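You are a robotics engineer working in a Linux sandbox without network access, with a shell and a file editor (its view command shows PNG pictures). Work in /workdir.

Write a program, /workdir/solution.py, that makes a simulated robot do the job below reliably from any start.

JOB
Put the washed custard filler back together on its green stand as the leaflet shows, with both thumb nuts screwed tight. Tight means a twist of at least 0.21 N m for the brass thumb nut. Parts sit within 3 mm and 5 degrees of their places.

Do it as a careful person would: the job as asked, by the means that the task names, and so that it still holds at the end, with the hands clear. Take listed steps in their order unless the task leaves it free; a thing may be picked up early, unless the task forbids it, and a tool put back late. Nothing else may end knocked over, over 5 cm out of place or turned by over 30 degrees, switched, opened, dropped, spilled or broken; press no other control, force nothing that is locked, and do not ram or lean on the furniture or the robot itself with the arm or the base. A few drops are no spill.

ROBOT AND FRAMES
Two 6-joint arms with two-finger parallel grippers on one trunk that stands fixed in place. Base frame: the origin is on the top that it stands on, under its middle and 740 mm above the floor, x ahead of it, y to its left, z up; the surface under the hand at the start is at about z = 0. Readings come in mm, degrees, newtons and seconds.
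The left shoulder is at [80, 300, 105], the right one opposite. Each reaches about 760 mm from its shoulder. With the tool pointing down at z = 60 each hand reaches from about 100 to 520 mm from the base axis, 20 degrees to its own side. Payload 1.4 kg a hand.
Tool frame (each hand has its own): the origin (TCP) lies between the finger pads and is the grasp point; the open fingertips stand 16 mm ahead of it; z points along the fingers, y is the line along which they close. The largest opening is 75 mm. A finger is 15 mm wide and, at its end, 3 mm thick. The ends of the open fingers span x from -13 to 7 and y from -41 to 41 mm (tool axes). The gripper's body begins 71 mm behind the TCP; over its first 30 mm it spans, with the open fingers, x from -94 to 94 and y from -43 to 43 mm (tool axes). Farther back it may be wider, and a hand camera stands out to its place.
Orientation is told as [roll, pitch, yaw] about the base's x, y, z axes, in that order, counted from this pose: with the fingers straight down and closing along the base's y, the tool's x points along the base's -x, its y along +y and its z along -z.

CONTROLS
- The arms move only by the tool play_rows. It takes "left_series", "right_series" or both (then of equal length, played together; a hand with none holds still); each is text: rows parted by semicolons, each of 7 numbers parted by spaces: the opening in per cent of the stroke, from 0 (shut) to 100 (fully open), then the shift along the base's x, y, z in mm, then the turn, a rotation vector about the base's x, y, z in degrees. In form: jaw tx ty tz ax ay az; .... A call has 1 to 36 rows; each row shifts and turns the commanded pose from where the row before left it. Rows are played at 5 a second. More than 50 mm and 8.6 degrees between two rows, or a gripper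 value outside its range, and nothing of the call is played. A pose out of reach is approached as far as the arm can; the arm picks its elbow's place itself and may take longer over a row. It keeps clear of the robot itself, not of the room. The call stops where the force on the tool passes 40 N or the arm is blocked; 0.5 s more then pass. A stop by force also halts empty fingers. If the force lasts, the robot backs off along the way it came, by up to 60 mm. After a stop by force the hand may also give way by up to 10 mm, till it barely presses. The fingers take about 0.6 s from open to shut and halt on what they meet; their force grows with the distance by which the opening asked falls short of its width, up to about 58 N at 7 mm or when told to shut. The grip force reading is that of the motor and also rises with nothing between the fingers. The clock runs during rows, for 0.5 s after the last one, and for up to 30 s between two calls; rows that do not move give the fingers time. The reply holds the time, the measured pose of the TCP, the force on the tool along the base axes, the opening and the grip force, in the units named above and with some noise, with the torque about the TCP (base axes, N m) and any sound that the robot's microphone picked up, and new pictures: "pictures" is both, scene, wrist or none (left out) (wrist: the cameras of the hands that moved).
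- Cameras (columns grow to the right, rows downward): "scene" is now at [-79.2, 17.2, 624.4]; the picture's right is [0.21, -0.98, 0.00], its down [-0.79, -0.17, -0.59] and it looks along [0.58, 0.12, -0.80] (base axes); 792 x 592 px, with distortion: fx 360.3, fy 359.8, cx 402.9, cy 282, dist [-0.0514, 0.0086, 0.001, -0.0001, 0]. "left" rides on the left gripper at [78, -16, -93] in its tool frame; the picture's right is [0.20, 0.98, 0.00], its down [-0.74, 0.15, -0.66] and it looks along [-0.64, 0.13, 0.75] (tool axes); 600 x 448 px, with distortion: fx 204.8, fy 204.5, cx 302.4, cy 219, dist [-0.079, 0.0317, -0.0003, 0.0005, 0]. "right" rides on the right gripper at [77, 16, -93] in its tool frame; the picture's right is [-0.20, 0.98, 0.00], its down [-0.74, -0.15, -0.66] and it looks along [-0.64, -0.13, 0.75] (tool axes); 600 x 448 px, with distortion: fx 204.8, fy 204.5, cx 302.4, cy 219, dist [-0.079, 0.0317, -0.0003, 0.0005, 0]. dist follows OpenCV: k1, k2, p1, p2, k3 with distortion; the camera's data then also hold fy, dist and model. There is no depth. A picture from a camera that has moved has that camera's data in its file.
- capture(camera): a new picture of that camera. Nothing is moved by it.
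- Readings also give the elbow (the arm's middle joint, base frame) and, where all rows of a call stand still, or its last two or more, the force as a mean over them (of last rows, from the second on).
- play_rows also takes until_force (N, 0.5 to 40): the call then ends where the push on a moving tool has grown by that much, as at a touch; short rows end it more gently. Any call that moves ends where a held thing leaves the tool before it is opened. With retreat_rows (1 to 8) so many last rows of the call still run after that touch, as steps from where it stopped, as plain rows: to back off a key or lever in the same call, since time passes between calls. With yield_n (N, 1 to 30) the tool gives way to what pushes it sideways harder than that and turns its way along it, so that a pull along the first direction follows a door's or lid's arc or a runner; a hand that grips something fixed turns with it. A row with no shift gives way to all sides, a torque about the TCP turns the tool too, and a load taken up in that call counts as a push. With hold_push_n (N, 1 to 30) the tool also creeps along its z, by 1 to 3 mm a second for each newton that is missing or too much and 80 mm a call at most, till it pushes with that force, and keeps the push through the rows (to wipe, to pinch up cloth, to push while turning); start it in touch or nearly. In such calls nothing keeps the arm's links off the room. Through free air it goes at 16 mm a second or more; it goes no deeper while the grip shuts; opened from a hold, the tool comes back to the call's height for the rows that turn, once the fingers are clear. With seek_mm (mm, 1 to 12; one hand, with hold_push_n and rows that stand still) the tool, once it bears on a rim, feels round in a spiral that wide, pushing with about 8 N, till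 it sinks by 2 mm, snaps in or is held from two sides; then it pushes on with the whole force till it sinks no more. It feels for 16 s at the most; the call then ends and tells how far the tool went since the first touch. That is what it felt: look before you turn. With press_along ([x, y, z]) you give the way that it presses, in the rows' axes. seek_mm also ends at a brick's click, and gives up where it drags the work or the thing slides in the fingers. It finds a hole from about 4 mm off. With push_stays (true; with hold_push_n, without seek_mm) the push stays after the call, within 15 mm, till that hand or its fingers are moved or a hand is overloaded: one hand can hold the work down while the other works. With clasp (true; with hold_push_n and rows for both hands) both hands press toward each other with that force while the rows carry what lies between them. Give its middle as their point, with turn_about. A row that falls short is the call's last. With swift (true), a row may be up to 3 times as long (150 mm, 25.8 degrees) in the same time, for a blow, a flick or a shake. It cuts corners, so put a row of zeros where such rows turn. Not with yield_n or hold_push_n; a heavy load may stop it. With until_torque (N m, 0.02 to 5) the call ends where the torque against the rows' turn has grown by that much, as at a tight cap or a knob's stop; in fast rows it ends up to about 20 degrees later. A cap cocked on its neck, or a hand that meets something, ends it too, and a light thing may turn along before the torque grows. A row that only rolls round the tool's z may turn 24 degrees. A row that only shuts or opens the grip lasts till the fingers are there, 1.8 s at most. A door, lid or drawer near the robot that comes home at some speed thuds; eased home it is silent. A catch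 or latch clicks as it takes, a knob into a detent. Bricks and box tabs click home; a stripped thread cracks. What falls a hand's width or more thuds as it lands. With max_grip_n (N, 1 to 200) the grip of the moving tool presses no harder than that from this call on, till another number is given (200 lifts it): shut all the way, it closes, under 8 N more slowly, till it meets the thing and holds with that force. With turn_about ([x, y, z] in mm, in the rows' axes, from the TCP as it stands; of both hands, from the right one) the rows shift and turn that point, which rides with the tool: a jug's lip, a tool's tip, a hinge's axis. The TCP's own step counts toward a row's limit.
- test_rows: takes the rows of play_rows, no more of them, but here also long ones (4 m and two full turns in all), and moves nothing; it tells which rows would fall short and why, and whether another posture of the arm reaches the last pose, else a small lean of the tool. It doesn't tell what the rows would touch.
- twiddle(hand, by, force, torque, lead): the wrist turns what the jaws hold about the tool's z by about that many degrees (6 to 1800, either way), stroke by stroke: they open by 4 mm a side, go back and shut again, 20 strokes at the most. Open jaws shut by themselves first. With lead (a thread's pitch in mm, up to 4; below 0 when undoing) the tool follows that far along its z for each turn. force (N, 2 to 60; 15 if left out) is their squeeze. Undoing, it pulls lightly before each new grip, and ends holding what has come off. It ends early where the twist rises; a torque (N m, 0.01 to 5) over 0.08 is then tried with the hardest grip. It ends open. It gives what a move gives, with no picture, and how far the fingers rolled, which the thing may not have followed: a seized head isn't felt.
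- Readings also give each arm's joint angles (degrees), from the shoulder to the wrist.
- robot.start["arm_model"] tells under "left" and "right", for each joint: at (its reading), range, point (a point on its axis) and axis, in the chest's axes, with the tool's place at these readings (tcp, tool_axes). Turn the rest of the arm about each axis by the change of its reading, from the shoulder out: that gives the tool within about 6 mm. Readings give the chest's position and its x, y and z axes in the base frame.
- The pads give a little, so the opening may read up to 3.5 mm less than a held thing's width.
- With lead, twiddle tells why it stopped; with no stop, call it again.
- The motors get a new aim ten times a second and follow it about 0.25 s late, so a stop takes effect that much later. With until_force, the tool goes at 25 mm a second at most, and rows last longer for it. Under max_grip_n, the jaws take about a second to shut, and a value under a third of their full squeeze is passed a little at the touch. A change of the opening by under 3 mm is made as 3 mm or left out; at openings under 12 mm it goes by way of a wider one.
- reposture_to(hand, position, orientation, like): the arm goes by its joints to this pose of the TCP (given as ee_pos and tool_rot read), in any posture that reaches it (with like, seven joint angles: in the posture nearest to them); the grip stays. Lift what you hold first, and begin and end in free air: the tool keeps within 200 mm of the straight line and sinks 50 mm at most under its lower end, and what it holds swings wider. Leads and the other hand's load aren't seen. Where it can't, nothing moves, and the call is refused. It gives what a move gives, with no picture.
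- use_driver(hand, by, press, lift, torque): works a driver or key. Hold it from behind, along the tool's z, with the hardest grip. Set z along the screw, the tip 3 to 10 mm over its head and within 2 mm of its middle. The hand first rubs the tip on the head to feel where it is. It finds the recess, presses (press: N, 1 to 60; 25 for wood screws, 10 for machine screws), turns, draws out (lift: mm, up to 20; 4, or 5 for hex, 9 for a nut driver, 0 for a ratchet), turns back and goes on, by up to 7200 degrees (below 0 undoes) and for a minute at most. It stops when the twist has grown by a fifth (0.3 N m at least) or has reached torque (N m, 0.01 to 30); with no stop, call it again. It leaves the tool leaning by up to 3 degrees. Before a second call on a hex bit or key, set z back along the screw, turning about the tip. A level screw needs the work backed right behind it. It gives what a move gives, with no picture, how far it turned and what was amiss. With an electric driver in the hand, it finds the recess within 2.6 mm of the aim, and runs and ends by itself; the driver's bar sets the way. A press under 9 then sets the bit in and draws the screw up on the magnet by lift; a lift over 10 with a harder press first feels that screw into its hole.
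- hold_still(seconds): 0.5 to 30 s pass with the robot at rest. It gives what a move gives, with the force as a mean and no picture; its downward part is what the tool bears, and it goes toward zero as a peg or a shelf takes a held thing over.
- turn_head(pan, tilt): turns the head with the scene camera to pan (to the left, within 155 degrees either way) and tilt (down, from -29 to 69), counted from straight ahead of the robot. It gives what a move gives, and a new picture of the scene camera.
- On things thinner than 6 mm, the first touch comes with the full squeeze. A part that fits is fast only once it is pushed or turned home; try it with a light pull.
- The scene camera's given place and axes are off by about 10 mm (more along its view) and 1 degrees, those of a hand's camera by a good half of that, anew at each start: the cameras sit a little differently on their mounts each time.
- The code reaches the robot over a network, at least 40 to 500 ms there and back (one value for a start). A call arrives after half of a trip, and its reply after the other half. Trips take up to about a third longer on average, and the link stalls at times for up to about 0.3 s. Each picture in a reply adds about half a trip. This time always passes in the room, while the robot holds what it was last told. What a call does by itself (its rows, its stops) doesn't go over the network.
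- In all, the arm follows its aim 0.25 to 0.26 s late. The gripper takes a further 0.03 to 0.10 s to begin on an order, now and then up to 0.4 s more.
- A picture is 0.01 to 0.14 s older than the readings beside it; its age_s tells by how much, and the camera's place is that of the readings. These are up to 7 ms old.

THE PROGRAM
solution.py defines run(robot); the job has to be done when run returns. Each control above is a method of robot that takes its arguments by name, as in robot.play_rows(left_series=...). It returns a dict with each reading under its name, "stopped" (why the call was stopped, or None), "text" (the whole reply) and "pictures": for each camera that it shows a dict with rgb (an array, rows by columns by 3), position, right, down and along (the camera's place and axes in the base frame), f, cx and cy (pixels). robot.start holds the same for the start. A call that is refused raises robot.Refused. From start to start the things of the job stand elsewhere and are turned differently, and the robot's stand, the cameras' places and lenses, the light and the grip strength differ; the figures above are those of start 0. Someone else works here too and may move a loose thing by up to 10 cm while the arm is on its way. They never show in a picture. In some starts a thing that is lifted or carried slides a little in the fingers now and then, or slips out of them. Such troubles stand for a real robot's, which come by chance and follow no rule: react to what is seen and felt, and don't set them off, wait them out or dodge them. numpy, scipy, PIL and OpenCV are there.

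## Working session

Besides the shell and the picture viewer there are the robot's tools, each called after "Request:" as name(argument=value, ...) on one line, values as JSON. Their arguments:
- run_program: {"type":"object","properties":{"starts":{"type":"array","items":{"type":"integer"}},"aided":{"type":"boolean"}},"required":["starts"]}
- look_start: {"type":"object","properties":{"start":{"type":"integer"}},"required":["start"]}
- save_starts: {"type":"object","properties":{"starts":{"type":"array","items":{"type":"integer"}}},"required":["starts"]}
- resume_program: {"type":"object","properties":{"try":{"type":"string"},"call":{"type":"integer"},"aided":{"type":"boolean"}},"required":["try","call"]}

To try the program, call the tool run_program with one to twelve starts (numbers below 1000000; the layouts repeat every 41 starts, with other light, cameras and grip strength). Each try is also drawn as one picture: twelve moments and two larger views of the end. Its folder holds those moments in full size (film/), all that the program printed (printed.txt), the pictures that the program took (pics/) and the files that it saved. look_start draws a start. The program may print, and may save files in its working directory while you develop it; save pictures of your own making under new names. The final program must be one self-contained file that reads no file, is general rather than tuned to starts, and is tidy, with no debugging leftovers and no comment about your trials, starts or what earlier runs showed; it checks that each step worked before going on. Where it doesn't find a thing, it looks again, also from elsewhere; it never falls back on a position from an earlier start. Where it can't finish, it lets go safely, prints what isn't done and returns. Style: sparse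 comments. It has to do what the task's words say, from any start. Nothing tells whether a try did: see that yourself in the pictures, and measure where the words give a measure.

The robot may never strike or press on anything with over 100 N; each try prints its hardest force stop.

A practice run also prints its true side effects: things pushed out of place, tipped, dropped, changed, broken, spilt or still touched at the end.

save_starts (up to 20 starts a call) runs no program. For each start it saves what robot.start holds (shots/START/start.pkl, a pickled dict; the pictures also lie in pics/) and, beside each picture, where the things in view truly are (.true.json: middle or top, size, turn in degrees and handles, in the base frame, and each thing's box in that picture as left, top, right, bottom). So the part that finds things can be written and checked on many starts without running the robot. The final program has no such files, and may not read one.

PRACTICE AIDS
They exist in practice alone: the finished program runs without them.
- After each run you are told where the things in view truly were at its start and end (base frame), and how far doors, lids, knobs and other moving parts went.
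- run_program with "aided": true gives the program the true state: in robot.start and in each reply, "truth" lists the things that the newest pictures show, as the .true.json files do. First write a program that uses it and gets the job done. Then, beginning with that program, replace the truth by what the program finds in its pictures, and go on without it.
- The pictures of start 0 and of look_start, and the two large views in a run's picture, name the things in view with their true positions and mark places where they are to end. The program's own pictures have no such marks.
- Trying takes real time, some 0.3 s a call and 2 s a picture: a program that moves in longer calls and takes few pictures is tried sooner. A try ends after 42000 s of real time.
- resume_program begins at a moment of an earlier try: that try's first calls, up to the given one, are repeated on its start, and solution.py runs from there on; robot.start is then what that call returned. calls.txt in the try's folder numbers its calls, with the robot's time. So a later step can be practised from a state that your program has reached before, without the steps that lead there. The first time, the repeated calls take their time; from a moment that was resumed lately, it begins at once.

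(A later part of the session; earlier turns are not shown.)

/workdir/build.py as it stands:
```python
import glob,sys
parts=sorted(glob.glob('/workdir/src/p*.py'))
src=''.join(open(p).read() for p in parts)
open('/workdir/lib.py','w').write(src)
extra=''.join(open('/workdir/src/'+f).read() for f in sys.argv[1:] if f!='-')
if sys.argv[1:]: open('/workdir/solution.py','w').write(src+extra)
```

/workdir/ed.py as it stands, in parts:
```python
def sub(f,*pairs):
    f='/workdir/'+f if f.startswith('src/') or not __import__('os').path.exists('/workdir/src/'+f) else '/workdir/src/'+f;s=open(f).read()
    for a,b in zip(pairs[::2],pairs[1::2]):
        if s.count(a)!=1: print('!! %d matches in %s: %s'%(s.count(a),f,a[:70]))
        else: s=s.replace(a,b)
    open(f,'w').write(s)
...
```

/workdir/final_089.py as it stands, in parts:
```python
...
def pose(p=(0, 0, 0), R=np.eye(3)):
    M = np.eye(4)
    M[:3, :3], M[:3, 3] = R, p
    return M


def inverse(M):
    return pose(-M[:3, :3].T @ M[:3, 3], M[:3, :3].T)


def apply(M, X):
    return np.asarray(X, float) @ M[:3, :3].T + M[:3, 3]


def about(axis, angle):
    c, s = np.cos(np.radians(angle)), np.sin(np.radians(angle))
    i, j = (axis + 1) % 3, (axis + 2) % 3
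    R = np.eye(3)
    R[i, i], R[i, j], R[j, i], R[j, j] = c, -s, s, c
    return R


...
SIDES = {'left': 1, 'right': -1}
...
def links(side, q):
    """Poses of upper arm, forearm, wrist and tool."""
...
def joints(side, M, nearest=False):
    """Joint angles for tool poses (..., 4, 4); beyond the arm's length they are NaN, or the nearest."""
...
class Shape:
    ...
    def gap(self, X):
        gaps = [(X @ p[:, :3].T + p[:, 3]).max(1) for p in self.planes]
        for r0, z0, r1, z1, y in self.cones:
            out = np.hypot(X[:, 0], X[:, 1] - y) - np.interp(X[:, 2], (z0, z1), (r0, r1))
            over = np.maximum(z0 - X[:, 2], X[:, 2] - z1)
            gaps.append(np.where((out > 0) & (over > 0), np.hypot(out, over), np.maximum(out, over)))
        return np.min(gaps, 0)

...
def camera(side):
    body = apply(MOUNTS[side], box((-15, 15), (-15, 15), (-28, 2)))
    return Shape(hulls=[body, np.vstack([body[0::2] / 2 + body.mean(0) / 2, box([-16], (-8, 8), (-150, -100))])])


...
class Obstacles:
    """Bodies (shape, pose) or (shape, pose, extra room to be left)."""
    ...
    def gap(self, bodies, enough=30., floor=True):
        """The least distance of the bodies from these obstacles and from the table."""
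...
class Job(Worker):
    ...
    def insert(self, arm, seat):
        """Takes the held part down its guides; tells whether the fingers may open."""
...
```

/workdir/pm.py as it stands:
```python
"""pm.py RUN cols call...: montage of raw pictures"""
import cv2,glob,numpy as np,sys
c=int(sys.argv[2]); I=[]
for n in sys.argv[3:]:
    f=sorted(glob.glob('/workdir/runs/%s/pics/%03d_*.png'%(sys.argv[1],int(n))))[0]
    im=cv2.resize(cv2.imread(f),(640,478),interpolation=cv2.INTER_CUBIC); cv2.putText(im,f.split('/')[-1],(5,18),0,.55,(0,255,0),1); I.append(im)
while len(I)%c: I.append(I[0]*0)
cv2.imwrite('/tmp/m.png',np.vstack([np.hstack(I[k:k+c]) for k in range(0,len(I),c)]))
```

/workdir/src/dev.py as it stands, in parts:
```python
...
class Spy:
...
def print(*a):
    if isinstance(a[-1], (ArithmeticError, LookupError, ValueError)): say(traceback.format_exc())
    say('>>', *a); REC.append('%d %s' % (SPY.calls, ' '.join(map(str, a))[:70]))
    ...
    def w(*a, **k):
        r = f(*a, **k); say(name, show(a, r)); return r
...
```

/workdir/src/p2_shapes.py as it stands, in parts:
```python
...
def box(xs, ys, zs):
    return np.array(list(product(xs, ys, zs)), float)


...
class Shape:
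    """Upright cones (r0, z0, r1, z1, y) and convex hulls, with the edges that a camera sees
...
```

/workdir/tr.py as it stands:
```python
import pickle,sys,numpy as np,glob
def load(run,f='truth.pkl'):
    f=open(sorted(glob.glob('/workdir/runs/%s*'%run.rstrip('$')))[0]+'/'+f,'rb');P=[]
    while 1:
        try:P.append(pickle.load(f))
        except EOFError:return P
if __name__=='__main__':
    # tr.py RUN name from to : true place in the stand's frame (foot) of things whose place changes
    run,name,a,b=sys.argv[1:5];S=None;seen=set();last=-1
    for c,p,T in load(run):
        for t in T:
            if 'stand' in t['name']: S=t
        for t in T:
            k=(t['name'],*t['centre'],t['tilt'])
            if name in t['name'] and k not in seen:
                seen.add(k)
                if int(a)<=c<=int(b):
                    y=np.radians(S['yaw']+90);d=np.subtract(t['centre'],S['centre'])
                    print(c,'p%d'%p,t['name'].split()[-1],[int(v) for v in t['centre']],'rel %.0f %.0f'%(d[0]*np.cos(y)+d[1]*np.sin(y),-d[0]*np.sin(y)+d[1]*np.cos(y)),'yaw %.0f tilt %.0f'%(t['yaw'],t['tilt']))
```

```bash
cd /workdir && cat > /tmp/fa.py <<'E'
import sys; sys.path.insert(0,'/workdir')
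import numpy as np, importlib.util
np.set_printoptions(precision=0,suppress=True,linewidth=200)
spec=importlib.util.spec_from_file_location('s','/workdir/final_089.py'); s=importlib.util.module_from_spec(spec); spec.loader.exec_module(s)
from tr import load
for run,calls in (('091_start2054',(305,307,311,313,317,319,324,325)),):
  for p in load(run,'plays.pkl'):
    if p['call'] in calls:
        q=p['q']; u,f,w,t=s.links(p['side'],q)
        print(p['call'],p['ok'],q,'elbow',f[:3,3],'wrist',w[:3,3],'w2',s.apply(w,-74*s.UP),'tcp',t[:3,3],'z',t[:3,2].round(2)*100)
        st=s.pose([364,-105,0],s.about(2,-6.3))
        ob=s.Obstacles([(s.PLATED_STAND,st)])
        print('   gaps', [round(float(ob.gap([b],200,False))) for b in zip(s.LINKS,(u,f,w))], round(float(ob.gap([(s.PALM,t)],200,False))), round(float(ob.gap([(s.camera(p['side']),t)],200,False))), list(p.keys()))
        for y in (-122,):
            print('   stud top in wrist frame', s.apply(s.inverse(w), s.apply(st,np.array([0,y,170.]))), 'fore frame', s.apply(s.inverse(f), s.apply(st,np.array([0,y,170.]))), 'tool frame', s.apply(s.inverse(t), s.apply(st,np.array([0,y,170.]))))
E
python /tmp/fa.py; grep -n "forearm on" runs/055_start36/log.txt runs/062_start157/log.txt | cut -c1-200 | head; python pm.py 091_start2054 3 330 332 333 334 337 348
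```

```text
305 True [ 18.  -4. 129.  72.  79.  33.] elbow [  60. -300.  368.] wrist [ 284. -227.  278.] w2 [ 263. -233.  208.] tcp [ 168. -207.   66.] z [-33.   9. -94.]
   gaps [160, 83, 25] 32 90 ['call', 'side', 'aim', 'q', 'force', 'moment', 'foot', 'held', 'ok', 'still']
   stud top in wrist frame [ 93. -20. -85.] fore frame [359. -20.   7.] tool frame [-134.   32. -159.]
307 False [ 18.  -6. 130.  70.  80.  34.] elbow [  54. -302.  368.] wrist [ 278. -228.  278.] w2 [ 260. -234.  207.] tcp [ 172. -207.   61.] z [-29.   8. -95.]
   gaps [159, 83, 25] 31 93 ['call', 'side', 'aim', 'q', 'force', 'moment', 'foot', 'held', 'ok', 'still']
   stud top in wrist frame [ 94. -21. -87.] fore frame [364. -21.  10.] tool frame [-135.   34. -157.]
311 True [ 13.  -8. 135.  67.  78.  43.] elbow [  44. -304.  367.] wrist [ 270. -253.  265.] w2 [ 252. -257.  193.] tcp [ 170. -209.   49.] z [-28.  15. -95.]
   gaps [159, 69, 35] 29 94 ['call', 'side', 'aim', 'q', 'force', 'moment', 'foot', 'held', 'ok', 'still']
   stud top in wrist frame [105.   8. -71.] fore frame [370.   8.  37.] tool frame [-115.   78. -168.]
313 False [ 13.  -9. 137.  64.  77.  43.] elbow [  41. -304.  366.] wrist [ 264. -253.  261.] w2 [ 250. -256.  189.] tcp [ 173. -207.   43.] z [-25.  17. -96.]
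   gaps [159, 66, 35] 28 96 ['call', 'side', 'aim', 'q', 'force', 'moment', 'foot', 'held', 'ok', 'still']
   stud top in wrist frame [107.   7. -71.] fore frame [372.   7.  44.] tool frame [-117.   78. -168.]
317 True [ 25.  -2. 128.  72.  83.  26.] elbow [  71. -295.  369.] wrist [ 281. -195.  271.] w2 [ 260. -205.  201.] tcp [ 164. -208.   59.] z [-33.  -3. -94.]
   gaps [160, 76, 26] 39 97 ['call', 'side', 'aim', 'q', 'force', 'moment', 'foot', 'held', 'ok', 'still']
   stud top in wrist frame [ 79. -58. -81.] fore frame [345. -58.   8.] tool frame [-140.  -17. -166.]
319 False [ 25.  -3. 128.  72.  83.  26.] elbow [  67. -297.  369.] wrist [ 278. -196.  274.] w2 [ 259. -206.  204.] tcp [ 164. -208.   60.] z [-32.  -2. -95.]
   gaps [160, 79, 27] 39 99 ['call', 'side', 'aim', 'q', 'force', 'moment', 'foot', 'held', 'ok', 'still']
   stud top in wrist frame [ 81. -58. -84.] fore frame [349. -58.   6.] tool frame [-143.  -18. -163.]
324 True [  7. -12. 141.  65.  76.  53.] elbow [  27. -304.  364.] wrist [ 253. -275.  255.] w2 [ 235. -278.  183.] tcp [ 163. -211.   42.] z [-27.  22. -94.]
   gaps [160, 65, 47] 41 102 ['call', 'side', 'aim', 'q', 'force', 'moment', 'foot', 'held', 'ok', 'still']
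   stud top in wrist frame [121.  36. -57.] fore frame [378.  36.  60.] tool frame [ -86.  120. -174.]
325 True [  8.  -9. 144.  59.  76.  53.] elbow [  40. -303.  366.] wrist [ 253. -274.  234.] w2 [ 235. -276.  162.] tcp [ 162. -211.   21.] z [-27.  21. -94.]
   gaps [161, 58, 45] 41 101 ['call', 'side', 'aim', 'q', 'force', 'moment', 'foot', 'held', 'ok', 'still']
   stud top in wrist frame [116.  34. -36.] fore frame [363.  34.  88.] tool frame [ -80.  118. -194.]
runs/055_start36/log.txt:72:[197 609s p70] !! play_rows stopped in row 10 (left hand): the arm was blocked (forearm on something outside); the commanded pose is now the measured one {}
runs/055_start36/log.txt:73:[197 609s p70] >> the left arm was stopped: stopped in row 10 (left hand): the arm was blocked (forearm on something outside); the commanded pose is now the measured one
runs/062_start157/log.txt:15:[40 176s p22] !! play_rows stopped in row 4 (left hand): the arm was blocked (forearm on something outside); the commanded pose is now the measured one {}
runs/062_start157/log.txt:16:[40 176s p22] >> the left arm was stopped: stopped in row 4 (left hand): the arm was blocked (forearm on something outside); the commanded pose is now the measured one
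runs/062_start157/log.txt:24:[57 226s p27] !! play_rows stopped in row 25 (left hand): the arm was blocked (forearm on something outside); the commanded pose is now the measured one {}
runs/062_start157/log.txt:25:[57 226s p27] >> the left arm was stopped: stopped in row 25 (left hand): the arm was blocked (forearm on something outside); the commanded pose is now the measured one
```

```bash
cd /workdir && cat > /tmp/fa.py <<'E'
import sys; sys.path.insert(0,'/workdir')
import numpy as np, importlib.util
np.set_printoptions(precision=0,suppress=True,linewidth=200)
spec=importlib.util.spec_from_file_location('s','/workdir/final_089.py'); s=importlib.util.module_from_spec(spec); spec.loader.exec_module(s)
from tr import load
ys=np.arange(-136,137,2.)
P=np.array([[x,y,z] for x in (-26,26) for y in ys for z in (146,152)]+[[x,y,z] for x in np.arange(-26,27,2) for y in (-136,136) for z in (146,152)])
for run,calls in (('091_start2054',range(304,329)),):
  for p in load(run,'plays.pkl'):
    if p['call'] in calls:
        q=p['q']; u,f,w,t=s.links(p['side'],q)
        W=p['foot']@s.inverse(t)@w
        X=s.apply(s.inverse(W),P)
        r=np.hypot(X[:,1],X[:,2]+74)
        out=[]
        for R in (28,32,36,45):
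            m=r<R
            out.append(X[m][X[m,0].argmin()] if m.any() else None)
        print(p['call'],p['ok'],p['force'],out)
E
python /tmp/fa.py; grep -n "foot" src/dev.py
```

```text
304 True [0. 1. 1.] [None, array([ 144.,   -6., -105.]), array([ 140.,  -15., -106.]), array([ 133.,  -30., -108.])]
305 True [-2. -1.  5.] [array([  83.,   -8., -101.]), array([  79.,  -15., -101.]), array([  76.,  -22., -102.]), array([  73.,  -27., -103.])]
306 True [-3. -2.  8.] [array([  82.,   -7., -101.]), array([  77.,  -16., -101.]), array([  75.,  -22., -102.]), array([  72.,  -27., -102.])]
307 False [-0.  0.  1.] [array([  85.,   -4., -101.]), array([  80.,  -15., -102.]), array([  77.,  -20., -103.]), array([  74.,  -27., -103.])]
308 True [-1. -1.  1.] [array([  85.,   -4., -101.]), array([  80.,  -15., -102.]), array([  77.,  -20., -103.]), array([  74.,  -27., -103.])]
309 True [-2. -2. -1.] [array([147., -21., -93.]), array([145., -24., -93.]), array([142., -29., -94.]), array([  92.,  -18., -115.])]
310 True [1. 2. 1.] [array([ 88.,  -3., -95.]), array([ 88.,  -3., -95.]), array([ 88.,  -3., -95.]), array([ 88.,  -3., -95.])]
311 True [-2. -0.  5.] [array([ 86.,  -0., -89.]), array([ 86.,  -0., -89.]), array([ 86.,  -0., -89.]), array([ 86.,  -0., -89.])]
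312 True [-1. -0.  6.] [array([ 85.,   0., -84.]), array([ 85.,   0., -84.]), array([ 85.,   0., -84.]), array([ 85.,   0., -84.])]
313 False [-2.  0.  1.] [array([ 87.,  -2., -87.]), array([ 87.,  -2., -87.]), array([ 87.,  -2., -87.]), array([ 87.,  -2., -87.])]
314 True [-2. -1.  2.] [array([ 87.,  -1., -88.]), array([ 87.,  -1., -88.]), array([ 87.,  -1., -88.]), array([ 87.,  -1., -88.])]
315 True [-1. -1. -0.] [array([148., -22., -90.]), array([146., -26., -91.]), array([ 103.,   -3., -109.]), array([  92.,  -21., -113.])]
316 True [-2.  1.  4.] [array([ 87., -19., -93.]), array([ 84., -24., -94.]), array([ 81., -29., -95.]), array([ 75., -37., -97.])]
317 True [-3. -1.  7.] [array([ 83., -21., -91.]), array([ 80., -26., -92.]), array([ 78., -29., -92.]), array([ 71., -39., -94.])]
318 True [-6. -2. 10.] [array([ 83., -21., -90.]), array([ 79., -26., -91.]), array([ 76., -31., -92.]), array([ 71., -40., -93.])]
319 False [-1. -0.  1.] [array([ 86., -19., -93.]), array([ 83., -24., -94.]), array([ 81., -28., -95.]), array([ 74., -38., -96.])]
320 True [-1.  0.  1.] [array([ 86., -20., -93.]), array([ 84., -23., -94.]), array([ 80., -28., -95.]), array([ 74., -38., -96.])]
321 True [2. 2. 1.] [None, None, None, array([ 149.,   19., -114.])]
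322 True [-1.  1.  0.] [array([111.,  26., -82.]), array([105.,  28., -84.]), array([105.,  28., -84.]), array([105.,  28., -84.])]
323 True [-0. -1.  2.] [array([103.,  27., -74.]), array([103.,  27., -74.]), array([103.,  27., -74.]), array([103.,  27., -74.])]
324 True [ 1. -2.  1.] [array([102.,  24., -76.]), array([102.,  24., -76.]), array([102.,  24., -76.]), array([102.,  24., -76.])]
325 True [ 0. -0.  1.] [array([ 99.,  23., -61.]), array([ 98.,  23., -55.]), array([ 98.,  23., -55.]), array([ 98.,  23., -55.])]
326 True [ 1. -2.  5.] [array([102.,  23., -58.]), array([100.,  23., -58.]), array([ 98.,  24., -52.]), array([ 98.,  24., -52.])]
327 True [1. 1. 2.] [None, array([100.,  23., -57.]), array([ 99.,  23., -51.]), array([ 99.,  23., -51.])]
328 True [ 0. -0. -2.] [None, None, None, None]
74:    if VERBOSE or not ok: say('weigh', arm.held.kind, ok, np.array(quality([view], arm.held.shape, M)), 'jump', offset(arm.grip, g0), 'foot', F[:3, 3], 'up', np.degrees(F[:2, 2]))
86:    with open('plays.pkl', 'ab') as f: pickle.dump(dict(call=SPY.calls, side=s.side, aim=s.aim, q=s.q, force=s.force, moment=s.moment, foot=inverse(s.calibration.stand()) @ s.tool() @ (s.grip if s.held else pose(PAD)), held=s.held and s.held.kind, ok=ok, still=still), f)
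89:        say('   play', s.name[0], 'foot' if s.held else 'tool', F[:3, 3], np.degrees(F[:2, 2]).round(1), 'yaw %.1f' % heading(F[:3, 0]), 'pull', s.pull().round(1), 'F', s.force, 'op', s.opening, s.reply[s.name + '_grasp_force'])
133:logged(Job, 'enter', lambda a, r: (a[1].held.kind, r is not None and offset(r, a[2])[[0, 1, 5]].round(1))); logged(Job, 'lower', lambda a, r: a[0].foot(a[1])[:3, 3].round(1))
```

```bash
cd /workdir && ls runs/091_start2054/film; python - <<'E'
import cv2,glob,numpy as np
fs=sorted(glob.glob('/workdir/runs/091_start2054/film/*.png'))
a=cv2.imread(fs[7]); b=cv2.imread(fs[5]); print(a.shape)
h,w=a.shape[:2]
A=cv2.resize(a[int(.25*h):int(.85*h),int(.45*w):w],None,fx=2,fy=2,interpolation=cv2.INTER_CUBIC)
B=cv2.resize(b[int(.15*h):int(.75*h),int(.15*w):int(.7*w)],(A.shape[1],A.shape[0]),interpolation=cv2.INTER_CUBIC)
cv2.imwrite('/tmp/m.png',np.hstack([A,B]))
E
```

```text
00_0s.png
01_54s.png
02_122s.png
03_188s.png
04_270s.png
05_421s.png
06_582s.png
07_892s.png
08_1047s.png
09_1226s.png
10_1511s.png
11_1666s.png
(400, 640, 3)
```

View /tmp/m.png

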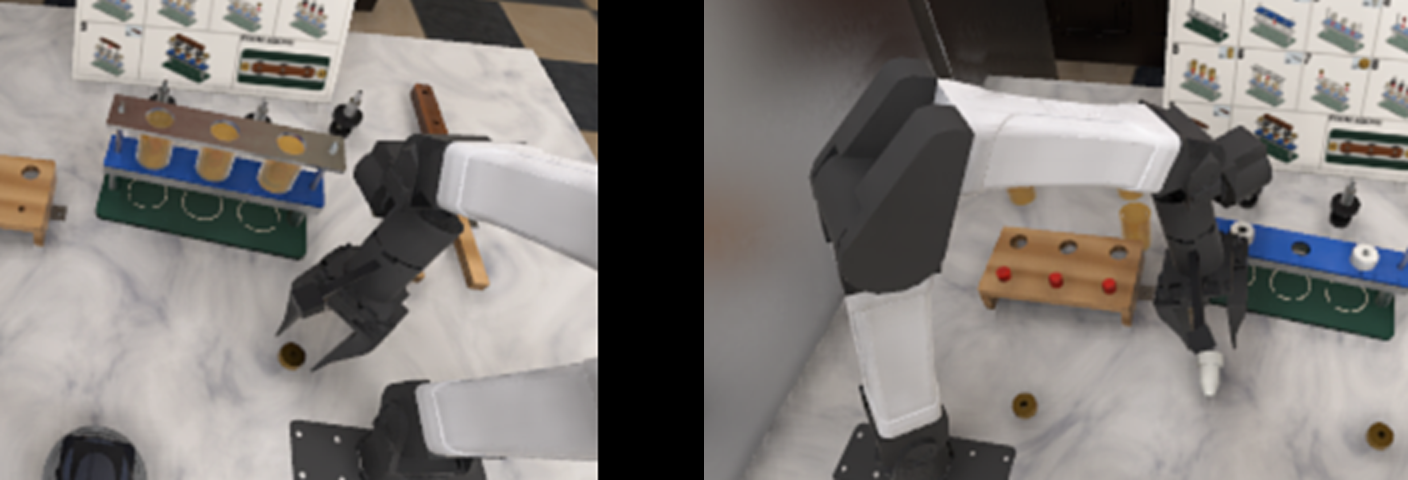

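```bash
cd /workdir && sed -n 1,118p src/p2_shapes.py; cat all.sh; sed -n 1,80p dry.py; cat > /tmp/ov.py <<'E'
import sys; sys.path.insert(0,'/workdir')
import numpy as np, importlib.util, pickle, cv2, glob
spec=importlib.util.spec_from_file_location('s','/workdir/final_089.py'); s=importlib.util.module_from_spec(spec); spec.loader.exec_module(s)
from scipy.spatial.transform import Rotation
outs=[]
for n in (1,2,3):
    st=pickle.load(open(f'/workdir/shots/{n}/start.pkl','rb'))
    p=st['pictures']['scene']; im=cv2.resize(p['rgb'][:,:,::-1].copy(),None,fx=3,fy=3,interpolation=cv2.INTER_CUBIC)
    im=(255*(im/255.)**.6).astype(np.uint8)
    R=np.array([p['right'],p['down'],p['along']]); K=np.array([[p['f'],0,p['cx']],[0,p.get('fy',p['f']),p['cy']],[0,0,1]])
    def pr(X): return cv2.projectPoints((X-p['position'])@R.T,np.zeros(3),np.zeros(3),K,np.array(p['dist']))[0][:,0]*3
    row=[]
    for name,side in s.SIDES.items():
        Rr=Rotation.from_euler('xyz',st[name+'_tool_rot'],degrees=True).as_matrix()
        q=s.joints(side,s.pose(st[name+'_ee_pos'],Rr@s.FLIP),True); u,f,w,t=s.links(side,q)
        a=np.radians(np.arange(0,361,15))
        for x,c in ((40,(0,255,0)),(92,(0,0,255))):
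            X=s.apply(w,np.c_[x+0*a,30*np.cos(a),-74+30*np.sin(a)])
            cv2.polylines(im,[pr(X).astype(np.int32)],False,c,1)
        c=pr(s.apply(w,np.array([[20.,0,-60]])))[0].astype(int)
        im2=cv2.copyMakeBorder(im,300,300,300,300,cv2.BORDER_CONSTANT)
        row.append(im2[c[1]+80:c[1]+520,c[0]+80:c[0]+520])
    outs.append(np.vstack(row))
cv2.imwrite('/tmp/m.png',np.hstack(outs))
E
python /tmp/ov.py
```

```text
# ---------------------------------------------------------------- shapes

def ring(r, z, y=0):
    a = np.linspace(0, 2 * np.pi, int(np.clip(2 * r, 10, 32)), endpoint=False)
    return np.c_[r * np.cos(a), y + r * np.sin(a), z + 0 * a, -np.sin(a), np.cos(a), 0 * a]


def line(a, b, step=7):
    a, d = np.array(a, float), np.subtract(b, a)
    n = int(np.clip(length(d) / step, 1, 40))
    return np.c_[a + np.outer((np.arange(n) + .5) / n, d), np.tile(d / length(d), (n, 1))]


def border(half_x, half_y, z, corner=3):
    x, y = half_x - corner, half_y - corner
    return [line([s * half_x, -y, z], [s * half_x, y, z]) for s in (-1, 1)] + \
           [line([-x, s * half_y, z], [x, s * half_y, z], 4) for s in (-1, 1)]


def box(xs, ys, zs):
    return np.array(list(product(xs, ys, zs)), float)


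def turned(profile, y=0):
    return [(*a, *b, y) for a, b in zip(profile, profile[1:]) if b[1] > a[1]]


def skin(corners, step):
    """Points spread over the convex hull of the corners."""
    points = []
    for a, b, c in corners[ConvexHull(corners).simplices]:
        n = int(length(np.array([a - b, b - c, c - a])).max() / step * 2) + 1
        i, j = np.triu_indices(n + 1)
        points.append(a + np.outer(i, b - a) / n + np.outer(n - j, c - a) / n)
    points = np.vstack(points)
    first = np.unique(np.round(points / step), axis=0, return_index=True)[1]
    return np.vstack([corners, points[first]])


class Shape:
    """Upright cones (r0, z0, r1, z1, y) and convex hulls, with the edges that a camera sees
    and the marks that it sees only on a face turned to it."""

    def __init__(self, cones=(), hulls=(), edges=(), colour=None, painted=None, marks=(), clear=False, step=8):
        self.cones = np.array(cones, float).reshape(-1, 5)
        self.planes = [np.unique(ConvexHull(h).equations.round(6), axis=0) for h in hulls]
        self.edges, self.marks = (np.vstack([np.zeros((0, 6)), *curves]) for curves in (edges, marks))
        self.colour, self.painted, self.clear = colour, painted or self, clear
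        rims = [np.vstack([ring(r0, z0, y), ring(r1, z1, y)])[:, :3] for r0, z0, r1, z1, y in cones]
        self.pieces, self.step = [*rims, *hulls], step
        self.corners = np.vstack(self.pieces)
        self.low, self.high = self.corners.min(0), self.corners.max(0)
        self.centre, self.radius = (self.low + self.high) / 2, length(self.high - self.low) / 2
        self.probes = RNG.uniform(self.low - 9, self.high + 9, (260, 3))

    @lru_cache(maxsize=None)
    def surface(self):
        return np.vstack([skin(piece, self.step) for piece in self.pieces])

    def gap(self, X):
        gaps = [(X @ p[:, :3].T + p[:, 3]).max(1) for p in self.planes]
        for r0, z0, r1, z1, y in self.cones:
            out = np.hypot(X[:, 0], X[:, 1] - y) - np.interp(X[:, 2], (z0, z1), (r0, r1))
            over = np.maximum(z0 - X[:, 2], X[:, 2] - z1)
            gaps.append(np.where((out > 0) & (over > 0), np.hypot(out, over), np.maximum(out, over)))
        return np.min(gaps, 0)

    def hides(self, X, eye, margin=-.15):
        D = eye - X + 1e-7
        hit = np.zeros(len(X), bool)
        for p in self.planes:
            rate = D @ p[:, :3].T
            t = (margin - X @ p[:, :3].T - p[:, 3]) / rate
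            hit |= np.where(rate < 0, t, 0).max(1).clip(0) < np.where(rate > 0, t, 1).min(1).clip(None, 1)
        if len(self.cones):
            r0, z0, r1, z1, y = self.cones.T[:, :, None]
            ends = (z0 - margin - X[:, 2]) / D[:, 2], (z1 + margin - X[:, 2]) / D[:, 2]
            near, far = np.minimum(*ends).clip(0), np.maximum(*ends).clip(None, 1)
            slope, x, y = (r1 - r0) / (z1 - z0), X[:, 0], X[:, 1] - y
            r, dr = r0 + margin + slope * (X[:, 2] - z0), slope * D[:, 2]
            a, b = D[:, 0] ** 2 + D[:, 1] ** 2 - dr ** 2, x * D[:, 0] + y * D[:, 1] - r * dr
            t = np.array([near, far, np.clip(-b / a.clip(1e-9), near, far)])
            hit |= ((near < far) & (((a * t + 2 * b) * t).min(0) + x * x + y * y < r * r)).any(0)
        return hit

    def outline(self, eye):
        """Points and directions of the edges and silhouettes that can be seen from eye."""
        rays = eye - self.marks[:, :3]
        curves = [self.edges, self.marks[abs(rays[:, 2]) > .35 * length(rays)]]
        for r0, z0, r1, z1, y in self.cones:
            e = eye - [0, y, 0]
            c = (r0 + (r1 - r0) * (e[2] - z0) / (z1 - z0)) / np.hypot(*e[:2])
            if abs(c) < .9 and z1 - z0 > 3:
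                for a in np.arctan2(e[1], e[0]) + np.arccos(c) * np.array([-1, 1]):
                    d = np.array([np.cos(a), np.sin(a), 0])
                    curves.append(line(d * r0 + [0, y, z0], d * r1 + [0, y, z1], 3))
        curves = np.vstack(curves)
        if not self.planes:
            rays = eye - curves[:, :3]
            curves = curves[abs((rays * curves[:, 3:]).sum(1)) < .93 * length(rays)]
        return curves if self.clear else curves[~self.hides(curves[:, :3], eye)]


def lathe(profile, rings=(), **more):
    return Shape(turned(profile), edges=[ring(*p) for p in rings], **more)


def strip(half_x, half_y, height, holes, colour, corner=3):
    edges = [edge for z in (0, height) for edge in border(half_x, half_y, z, corner)]
    edges += [ring(r, z, y) for z in (0, height) for r, y in holes]
    return Shape(hulls=[box((-half_x, half_x), (-half_y, half_y), (0, height))], edges=edges, colour=colour)


STATIONS, STUDS = (-76, 0, 76), (-122, 122)
SHELF, BARREL_TOP, CLAMPED, STUD_TOP = 80, 146, 152, 168
FOOT, BOARD = box((-55, 55), (-140, 140), (0, 8)), box((-27, 27), (-136, 136), (66, SHELF))
#!/bin/bash
(python $1 $(seq 0 2 ${2:-40}) > /tmp/a.txt 2>&1 & python $1 $(seq 1 2 ${2:-40}) > /tmp/b.txt 2>&1; wait); sort -n -s /tmp/a.txt /tmp/b.txt
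"""dry.py starts...: kinematic dry run with stubbed vision (env C = calibration seed)"""
import os,sys,glob
os.chdir('/workdir')
exec(open('/workdir/off.py').read().replace("print=builtins.print","pr=builtins.print"))
exec(open('/workdir/sim.py').read().replace('from off import *','').replace('import off','').replace('off.VERBOSE=False;',''))
VERBOSE=False
OUT=[]
def say(*a): pass
def print(*a): OUT.append('!'+' '.join(map(str,a))[:60])
def snap(*a,**k): pass
keep=checkpoint=snap
CALS=pickle.load(open('/workdir/cals.pkl','rb'))
def stub():
    Arm.SAG=Arm.SAG*0;Arm.FRICTION=Arm.FRICTION*0;Arm.bend=lambda s,q,push=0:np.zeros(6);Arm.lag=lambda s,q:(np.zeros(6),np.zeros(6))
    def play(s,aims=(),still=0,jaw=None,picture=False,**o):
        SPY.calls+=1
        if jaw is not None: s.jaw=jaw
        if s.jaw: s.opening=s.jaw
        elif not s.held:
            P=apply(s.tool(),PAD);JOB.world.bodies();p=min((p for p in JOB.world.parts if p.kind in FITS),key=lambda p:p.shape.gap(apply(inverse(p.pose),P[None]))[0]+.01*length(p.middle()-P)+3*p.home*(p.kind!='nut'))
            s.opening=width(p.kind,inverse(s.tool())@p.pose)-1.5
        A=np.array([s.aim,*aims])
        if not np.isfinite(A).all(): raise Trouble('a move is out of reach')
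        s.aim=s.q=A[-1].clip(Q_MIN,Q_MAX);s.sent=forward(s.side,s.q);s.reply=dict(stopped=None);s.moment=np.array([0,0,.6*TIGHT])
        return True
    Arm.play=play
    Worker.look=lambda s,arm:None;Job.sight=lambda *a:None;World.review=World.scan=lambda *a:None
    Job.on_seat=lambda s,arm,part,seat:5. if part.kind=='nozzle' and seat[1,3]==0 and not part.__dict__.setdefault('n',[]) and not part.n.append(1) else 0.
    if os.environ.get('PROUD'):
        Job.on_seat=lambda s,arm,part,seat:part.__dict__.setdefault('n',[0,0,3.5,21.] if part.kind=='piston' else [0,0,0,8.] if part.kind=='bar' else [0,0,0,20.] if part.kind=='nozzle' else [0]*30).pop()
    Worker.examine=lambda s,p:setattr(p,'seen_from',200)
    Worker.seek=lambda s,enough,most=None:enough()
    _t=Screwer.tighten
    def t(s):
        global TIGHT
        TIGHT=1
        try: return _t(s)
        finally: TIGHT=0
    Screwer.tighten=t
    def rd(s,lowest):
        s.grip(25);P=s.arc(0,s.sweep,12);s.arm.play(P);st=s.arm.stretched(np.array([s.at(a) for a in range(0,s.sweep+1,10)])).any()
        if s.sweep<120 or st: OUT.append('screw:%s%d%s q%.0f'%(s.arm.name[0].upper(),s.sweep,'S'*int(st),P[:,2].min()))
        s.nut.seat=pose([0,s.nut.seat[1,3],CLAMPED])
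    Screwer.run_down=rd
    _e=Job.enter
    def e(s,arm,seat):
        r=_e(s,arm,seat);k=arm.held.kind;st=bool(arm.stretched(arm.tool()));q=arm.angles();h=holdinfo(Part(k,arm.grip),pose())
        if st or k in STRIPS and (q[2]<62 or h[:2]=='53') or ALL and k in STRIPS: OUT.append('%s:%s%s q%.0f(%s)'%(k[:3],arm.name[0].upper(),'S'*st,q[2],h))
        return r
    Job.enter=e
    _r=Job.reach_for
    def r(s,arm,part,g):
        h=_r(s,arm,part,g)
        if arm.stretched(arm.tool()): OUT.append('pickS-'+part.kind[:3])
        return h
    Job.reach_for=r
    _p=Job.put_down
    def p(s,arm,c):
        part=arm.held;_p(s,arm,c);OUT.append('%s>%s%s'%(part.kind[:3],arm.name[0],part.pose[:3,3].round().astype(int).tolist()))
    Job.put_down=p
TIGHT=0;ALL=int(os.environ.get('ALL',0))
def make(s,c):
    global JOB
    JOB=job=world(s);w=job.world;g=np.random.default_rng(1000*c+s)
    if c:
        x=CALS[g.integers(len(CALS))][:60].copy()*g.choice([-1,1])
        for side in (1,-1):
            for k in (0,4): b=job.calibration.block(side,k);job.calibration.x[b]=x[b]
    for a in job.arms: a.q=PARK-job.calibration.error(a.side,0);a.aim=a.q.copy();a.sent=forward(a.side,a.q);a.reply=dict(stopped=None)
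    w.ready=1;return job
_stubbed=[]
def dry(s,c):
    job=make(s,c);w=job.world
    if not _stubbed: _stubbed.append(stub())
    OUT.clear();t=time.time()
    try:
        for kind in STEPS:
            for y in STEPS[kind][:KINDS[kind][0]-w.count(kind)]:
                p=Part(kind,pose());p.seat=pose([0,y,FITS[kind].seat]);p.home=True;w.parts.append(p)
            if ONLY_ and kind not in ONLY_:
```

View /tmp/m.png

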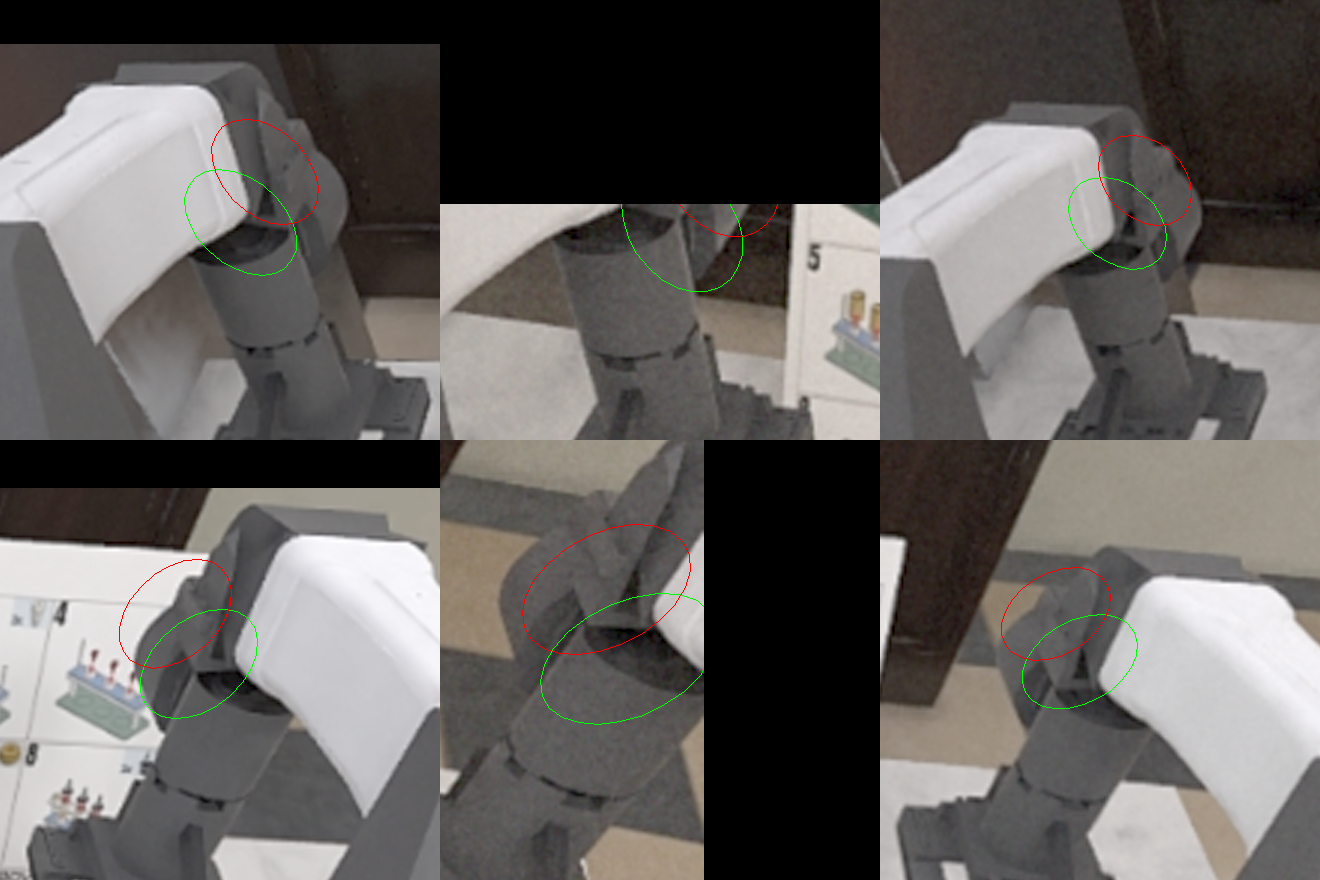

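```bash
cd /workdir && sed -n 80,100p dry.py; sed -n 1,12p off.py; nproc; cp -r src src_old91; (time timeout 570 ./all.sh dry.py) > /tmp/before.txt 2>&1; cut -c1-200 /tmp/before.txt
```

```text
            if ONLY_ and kind not in ONLY_:
                for p,y in zip([p for p in w.parts if p.kind==kind and not p.home],job.free(kind)): p.seat=pose([0,y,FITS[kind].seat if kind!='nut' else CLAMPED]);p.home=True
                continue
            job.fill(kind)
        job.withdraw()
    except Trouble as e: OUT.append('FAIL '+kind)
    o=[]
    for x in OUT:
        if o and o[-1][0]==x: o[-1][1]+=1
        else: o.append([x,1])
    pr(s,'c%d'%c,' '.join(x+('*%d'%n if n>1 else '') for x,n in o)[:400].replace(', ',','),'%.0fs'%(time.time()-t),flush=True)
ONLY_=os.environ.get('ONLY','').split()
R.Refused=type('Refused',(Exception,),{})
if __name__=='__main__':
    for s in map(int,sys.argv[1:]):
        for c in map(int,os.environ.get('C','1').split()): dry(s,c)
"""offline: job = at('033_start0','barrel')"""
import os,sys,subprocess
os.chdir('/workdir')
import glob
src=''.join(open(p).read() for p in sorted(glob.glob('/workdir/src/p*.py')))+open('/workdir/src/dev.py').read()
exec(compile(src,'offsrc','exec'))
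print=builtins.print
from mont import mont
class Dummy:
    Refused=Exception; start=None
    def test_rows(s,**k): return dict(text="")
def at(run,tag):
2
Traceback (most recent call last):
  File "/workdir/dry.py", line 95, in <module>
    for c in map(int,os.environ.get('C','1').split()): dry(s,c)
                                                       ~~~^^^^^
  File "/workdir/dry.py", line 84, in dry
    job.withdraw()
    ~~~~~~~~~~~~^^
  File "offsrc", line 2603, in withdraw
  File "offsrc", line 1911, in overview
  File "offsrc", line 2644, in call
AttributeError: 'R' object has no attribute 'turn_head'
Traceback (most recent call last):
  File "/workdir/dry.py", line 95, in <module>
    for c in map(int,os.environ.get('C','1').split()): dry(s,c)
                                                       ~~~^^^^^
  File "/workdir/dry.py", line 84, in dry
    job.withdraw()
    ~~~~~~~~~~~~^^
  File "offsrc", line 2603, in withdraw
  File "offsrc", line 1911, in overview
  File "offsrc", line 2644, in call
AttributeError: 'R' object has no attribute 'turn_head'

real	0m21.067s
user	0m36.034s
sys	0m0.177s
```

```bash
cd /workdir && sed -i 's/    Worker.look=lambda s,arm:None;/    Worker.overview=lambda *a:None;Worker.look=lambda s,arm:None;/' dry.py; (time timeout 575 ./all.sh dry.py) > /tmp/before.txt 2>&1; cut -c1-200 /tmp/before.txt
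```

```text
0 c1  15s
1 c1 noz>l[150,-75,8] screw:L90 q48 21s
2 c1  19s
3 c1 gas:R q61(38/-66) screw:R90 q47 17s
4 c1  19s
5 c1  17s
6 c1 bar>l[305,-110,16] bar:R q51(53/58) 19s
7 c1 pla>r[255,-80,16] bar>r[255,-60,16] bar:R q59(53/58) 24s
8 c1  16s
9 c1  17s
10 c1  14s
11 c1 screw:R90 q48 19s
12 c1 bar>r[305,-110,16] bar:R q63(53/-44) 20s
13 c1  17s
14 c1 pla:R q61(38/-12) bar:R q55(45/0) 15s
15 c1 gas:L q60(38/-48) pla>r[305,-230,16] 23s
16 c1 bar:R q56(45/-58) 15s
17 c1  17s
18 c1  16s
19 c1 screw:L90 q49 bar>r[150,0,0] 22s
20 c1 gas:R q61(17/66) pla:R q60(31/0) screw:L90 q42 16s
21 c1 screw:R90 q49 16s
22 c1 bar>r[225,50,0] 22s
23 c1 bar>r[225,0,0] bar:L q56(45/30) 21s
24 c1 screw:L90 q50 18s
25 c1 bar:R q51(53/-58) 16s
26 c1  15s
27 c1 noz>l[175,0,8] pickS-bar 24s
28 c1 bar>r[255,-60,16] 18s
29 c1 gas:R q55(17/-66) pla:R q55(31/-0) screw:L90 q49 bar:R q56(38/30) 15s
30 c1 screw:R90 q55 17s
31 c1 gas:R q60(10/-0) 17s
32 c1  19s
33 c1 screw:L90 q52 20s
34 c1 bar>r[305,-110,16] bar:R q64(53/-58) 19s
35 c1 bar>r[305,-210,16] 20s
36 c1 pickS-bar bar:R q36(38/44) 23s
37 c1 gas:R q61(17/66) screw:L90 q49 18s
38 c1 pla:R q56(38/-12) bar>r[305,-210,16] 19s
39 c1  14s
40 c1 gas:R q54(17/66) pla:R q56(31/0) 18s

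real	6m19.681s
user	12m29.153s
sys	0m1.242s
```

```bash
cd /workdir; diff -r src src_old91 && echo same; grep -n "(-105, 30)" src/p2_shapes.py; cat ed.py; cat py
```

```text
same
186:         Shape(hulls=[box((-36, 36), (-36, 36), (-105, 30))], step=16)]
def sub(f,*pairs):
    f='/workdir/'+f if f.startswith('src/') or not __import__('os').path.exists('/workdir/src/'+f) else '/workdir/src/'+f;s=open(f).read()
    for a,b in zip(pairs[::2],pairs[1::2]):
        if s.count(a)!=1: print('!! %d matches in %s: %s'%(s.count(a),f,a[:70]))
        else: s=s.replace(a,b)
    open(f,'w').write(s)
def add(f,t): open('/workdir/src/'+f,'a').write(t)
def func(f,text):
    """replace (or append) the def/class whose header starts text"""
    import re
    f='/workdir/src/'+f;s=open(f).read();text=text.strip('\n')+'\n';head=text.split('\n')[0];ind=len(head)-len(head.lstrip());key=re.match(r'\s*(def \w+\(|class \w+)',head).group(0)
    L=s.split('\n');I=[i for i,l in enumerate(L) if l.startswith(key)]
    if len(I)>1: print('!! ambiguous',key);return
    if not I: s=s.rstrip('\n')+'\n'+('\n' if ind else '\n\n')+text
    else:
        i=I[0];j=i+1
        while j<len(L) and (not L[j].strip() or len(L[j])-len(L[j].lstrip())>ind): j+=1
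        while not L[j-1].strip(): j-=1
        s='\n'.join(L[:i]+text.rstrip('\n').split('\n')+L[j:])
    open(f,'w').write(s)
#!/bin/bash
cd /workdir; PYTHONPATH=/workdir:$PYTHONPATH python "$@"
```

```bash
cd /workdir && cat > /tmp/e.py <<'E'
from ed import *
sub('p2_shapes.py',"Shape(hulls=[box((-36, 36), (-36, 36), (-105, 30))], step=16)]","Shape(hulls=[box((-36, 36), (-36, 36), (-105, 30)), box((36, 92), (-29, 29), (-104, -44))], step=16)]")
E
./py /tmp/e.py; diff -r src src_old91; (time timeout 570 ./all.sh dry.py) > /tmp/after.txt 2>&1; diff <(sed 's/ [0-9]*s$//' /tmp/before.txt) <(sed 's/ [0-9]*s$//' /tmp/after.txt) | cut -c1-220
```

```text
diff -r src/p2_shapes.py src_old91/p2_shapes.py
186c186
<          Shape(hulls=[box((-36, 36), (-36, 36), (-105, 30)), box((36, 92), (-29, 29), (-104, -44))], step=16)]
---
>          Shape(hulls=[box((-36, 36), (-36, 36), (-105, 30))], step=16)]
2c2
< 1 c1 noz>l[150,-75,8] screw:L90 q48
---
> 1 c1 noz>l[150,-75,8]
9c9
< 8 c1 
---
> 8 c1 screw:L90 q56
20c20
< 19 c1 screw:L90 q49 bar>r[150,0,0]
---
> 19 c1 bar>r[150,0,0]
43,45c43,45
< real	6m19.681s
< user	12m29.153s
< sys	0m1.242s
---
> real	6m54.368s
> user	13m20.756s
> sys	0m1.264s
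```

```bash
cd /workdir && python build.py - && python lint.py; wc solution.py; grep -n -i "open(\|pickle\|truth\|imwrite\|SPY\|VERBOSE\|say(\|os\.\|start [0-9]\|run 0\|trial" solution.py; head -30 solution.py; grep -n "#" solution.py | cut -c1-160; python -c "import solution; print('import ok')"; cp solution.py final_092.py
```

```text
unused globals set()
attrs never set ['cost', 'simplices', 'width', 'OPEN', 'start', 'SLACK', 'search', 'STIFFNESS', 'Refused', 'turn_head', 'DRIFT', 'STAND', 'entry', 'play_rows', 'test_rows', 'SAG', 'FRICTION', 'catch', 'equations', 'CENTRES', 'SCENE', 'groups']
attrs never read ['force']
long lines 0
  2622  16341 127850 solution.py
"""Puts the custard filler together on its stand.

Parts are found by fitting their outlines to the pictures. The stand doubles as the gauge by
which the errors of arms and cameras are learned. Units are mm and degrees throughout.
"""
import re
from collections import namedtuple
from functools import lru_cache
from itertools import chain, islice, permutations, product, takewhile

import cv2
import numpy as np
from scipy.spatial import ConvexHull
from scipy.spatial.transform import Rotation

RNG = np.random.default_rng(0)
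UP = np.array([0., 0., 1.])


# ---------------------------------------------------------------- poses

def pose(p=(0, 0, 0), R=np.eye(3)):
    M = np.eye(4)
    M[:3, :3], M[:3, 3] = R, p
    return M


def inverse(M):
    return pose(-M[:3, :3].T @ M[:3, 3], M[:3, :3].T)

20:# ---------------------------------------------------------------- poses
83:# ---------------------------------------------------------------- kinematics
132:# ---------------------------------------------------------------- shapes
276:# Each row: which finger (0 is the body), then both ends of an edge of the right gripper.
285:# Sections of a finger: z, its x range, its thickness.
317:# The room round an arm's foot that the robot's guard keeps the hand out of.
331:# ---------------------------------------------------------------- vision
333:# log red/green, log blue/green and log brightness against the table: middle, then half width.
488:        # A flat part seen edge-on would match any pair of lines.
610:# ---------------------------------------------------------------- calibration
693:# ---------------------------------------------------------------- arms
711:    # Degrees without load, and per N m of the arm's own weight.
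972:# ---------------------------------------------------------------- what is where
974:# Kind: how many, height of its foot, height and size of its coloured patch, least edge and colour match.
983:# How far each kind is tipped over in the ways that it can come to rest.
988:# What a match counts for when the part is not where and how such parts are put out to dry.
1409:# ---------------------------------------------------------------- planning
1412:# Width in the fingers, how low they reach on it, their squeeze, how far off its guides still catch it, and
1413:# the height of its foot where it meets them, where it is let go and where it sits.
1429:# How far parts may be tipped when they are put down, and the tilts that some of them then sink to.
1433:# Room left to the robot's own body: what its guard always accepts, and the least that it may.
1838:# ---------------------------------------------------------------- moving and looking
2021:# ---------------------------------------------------------------- the job
import ok
```

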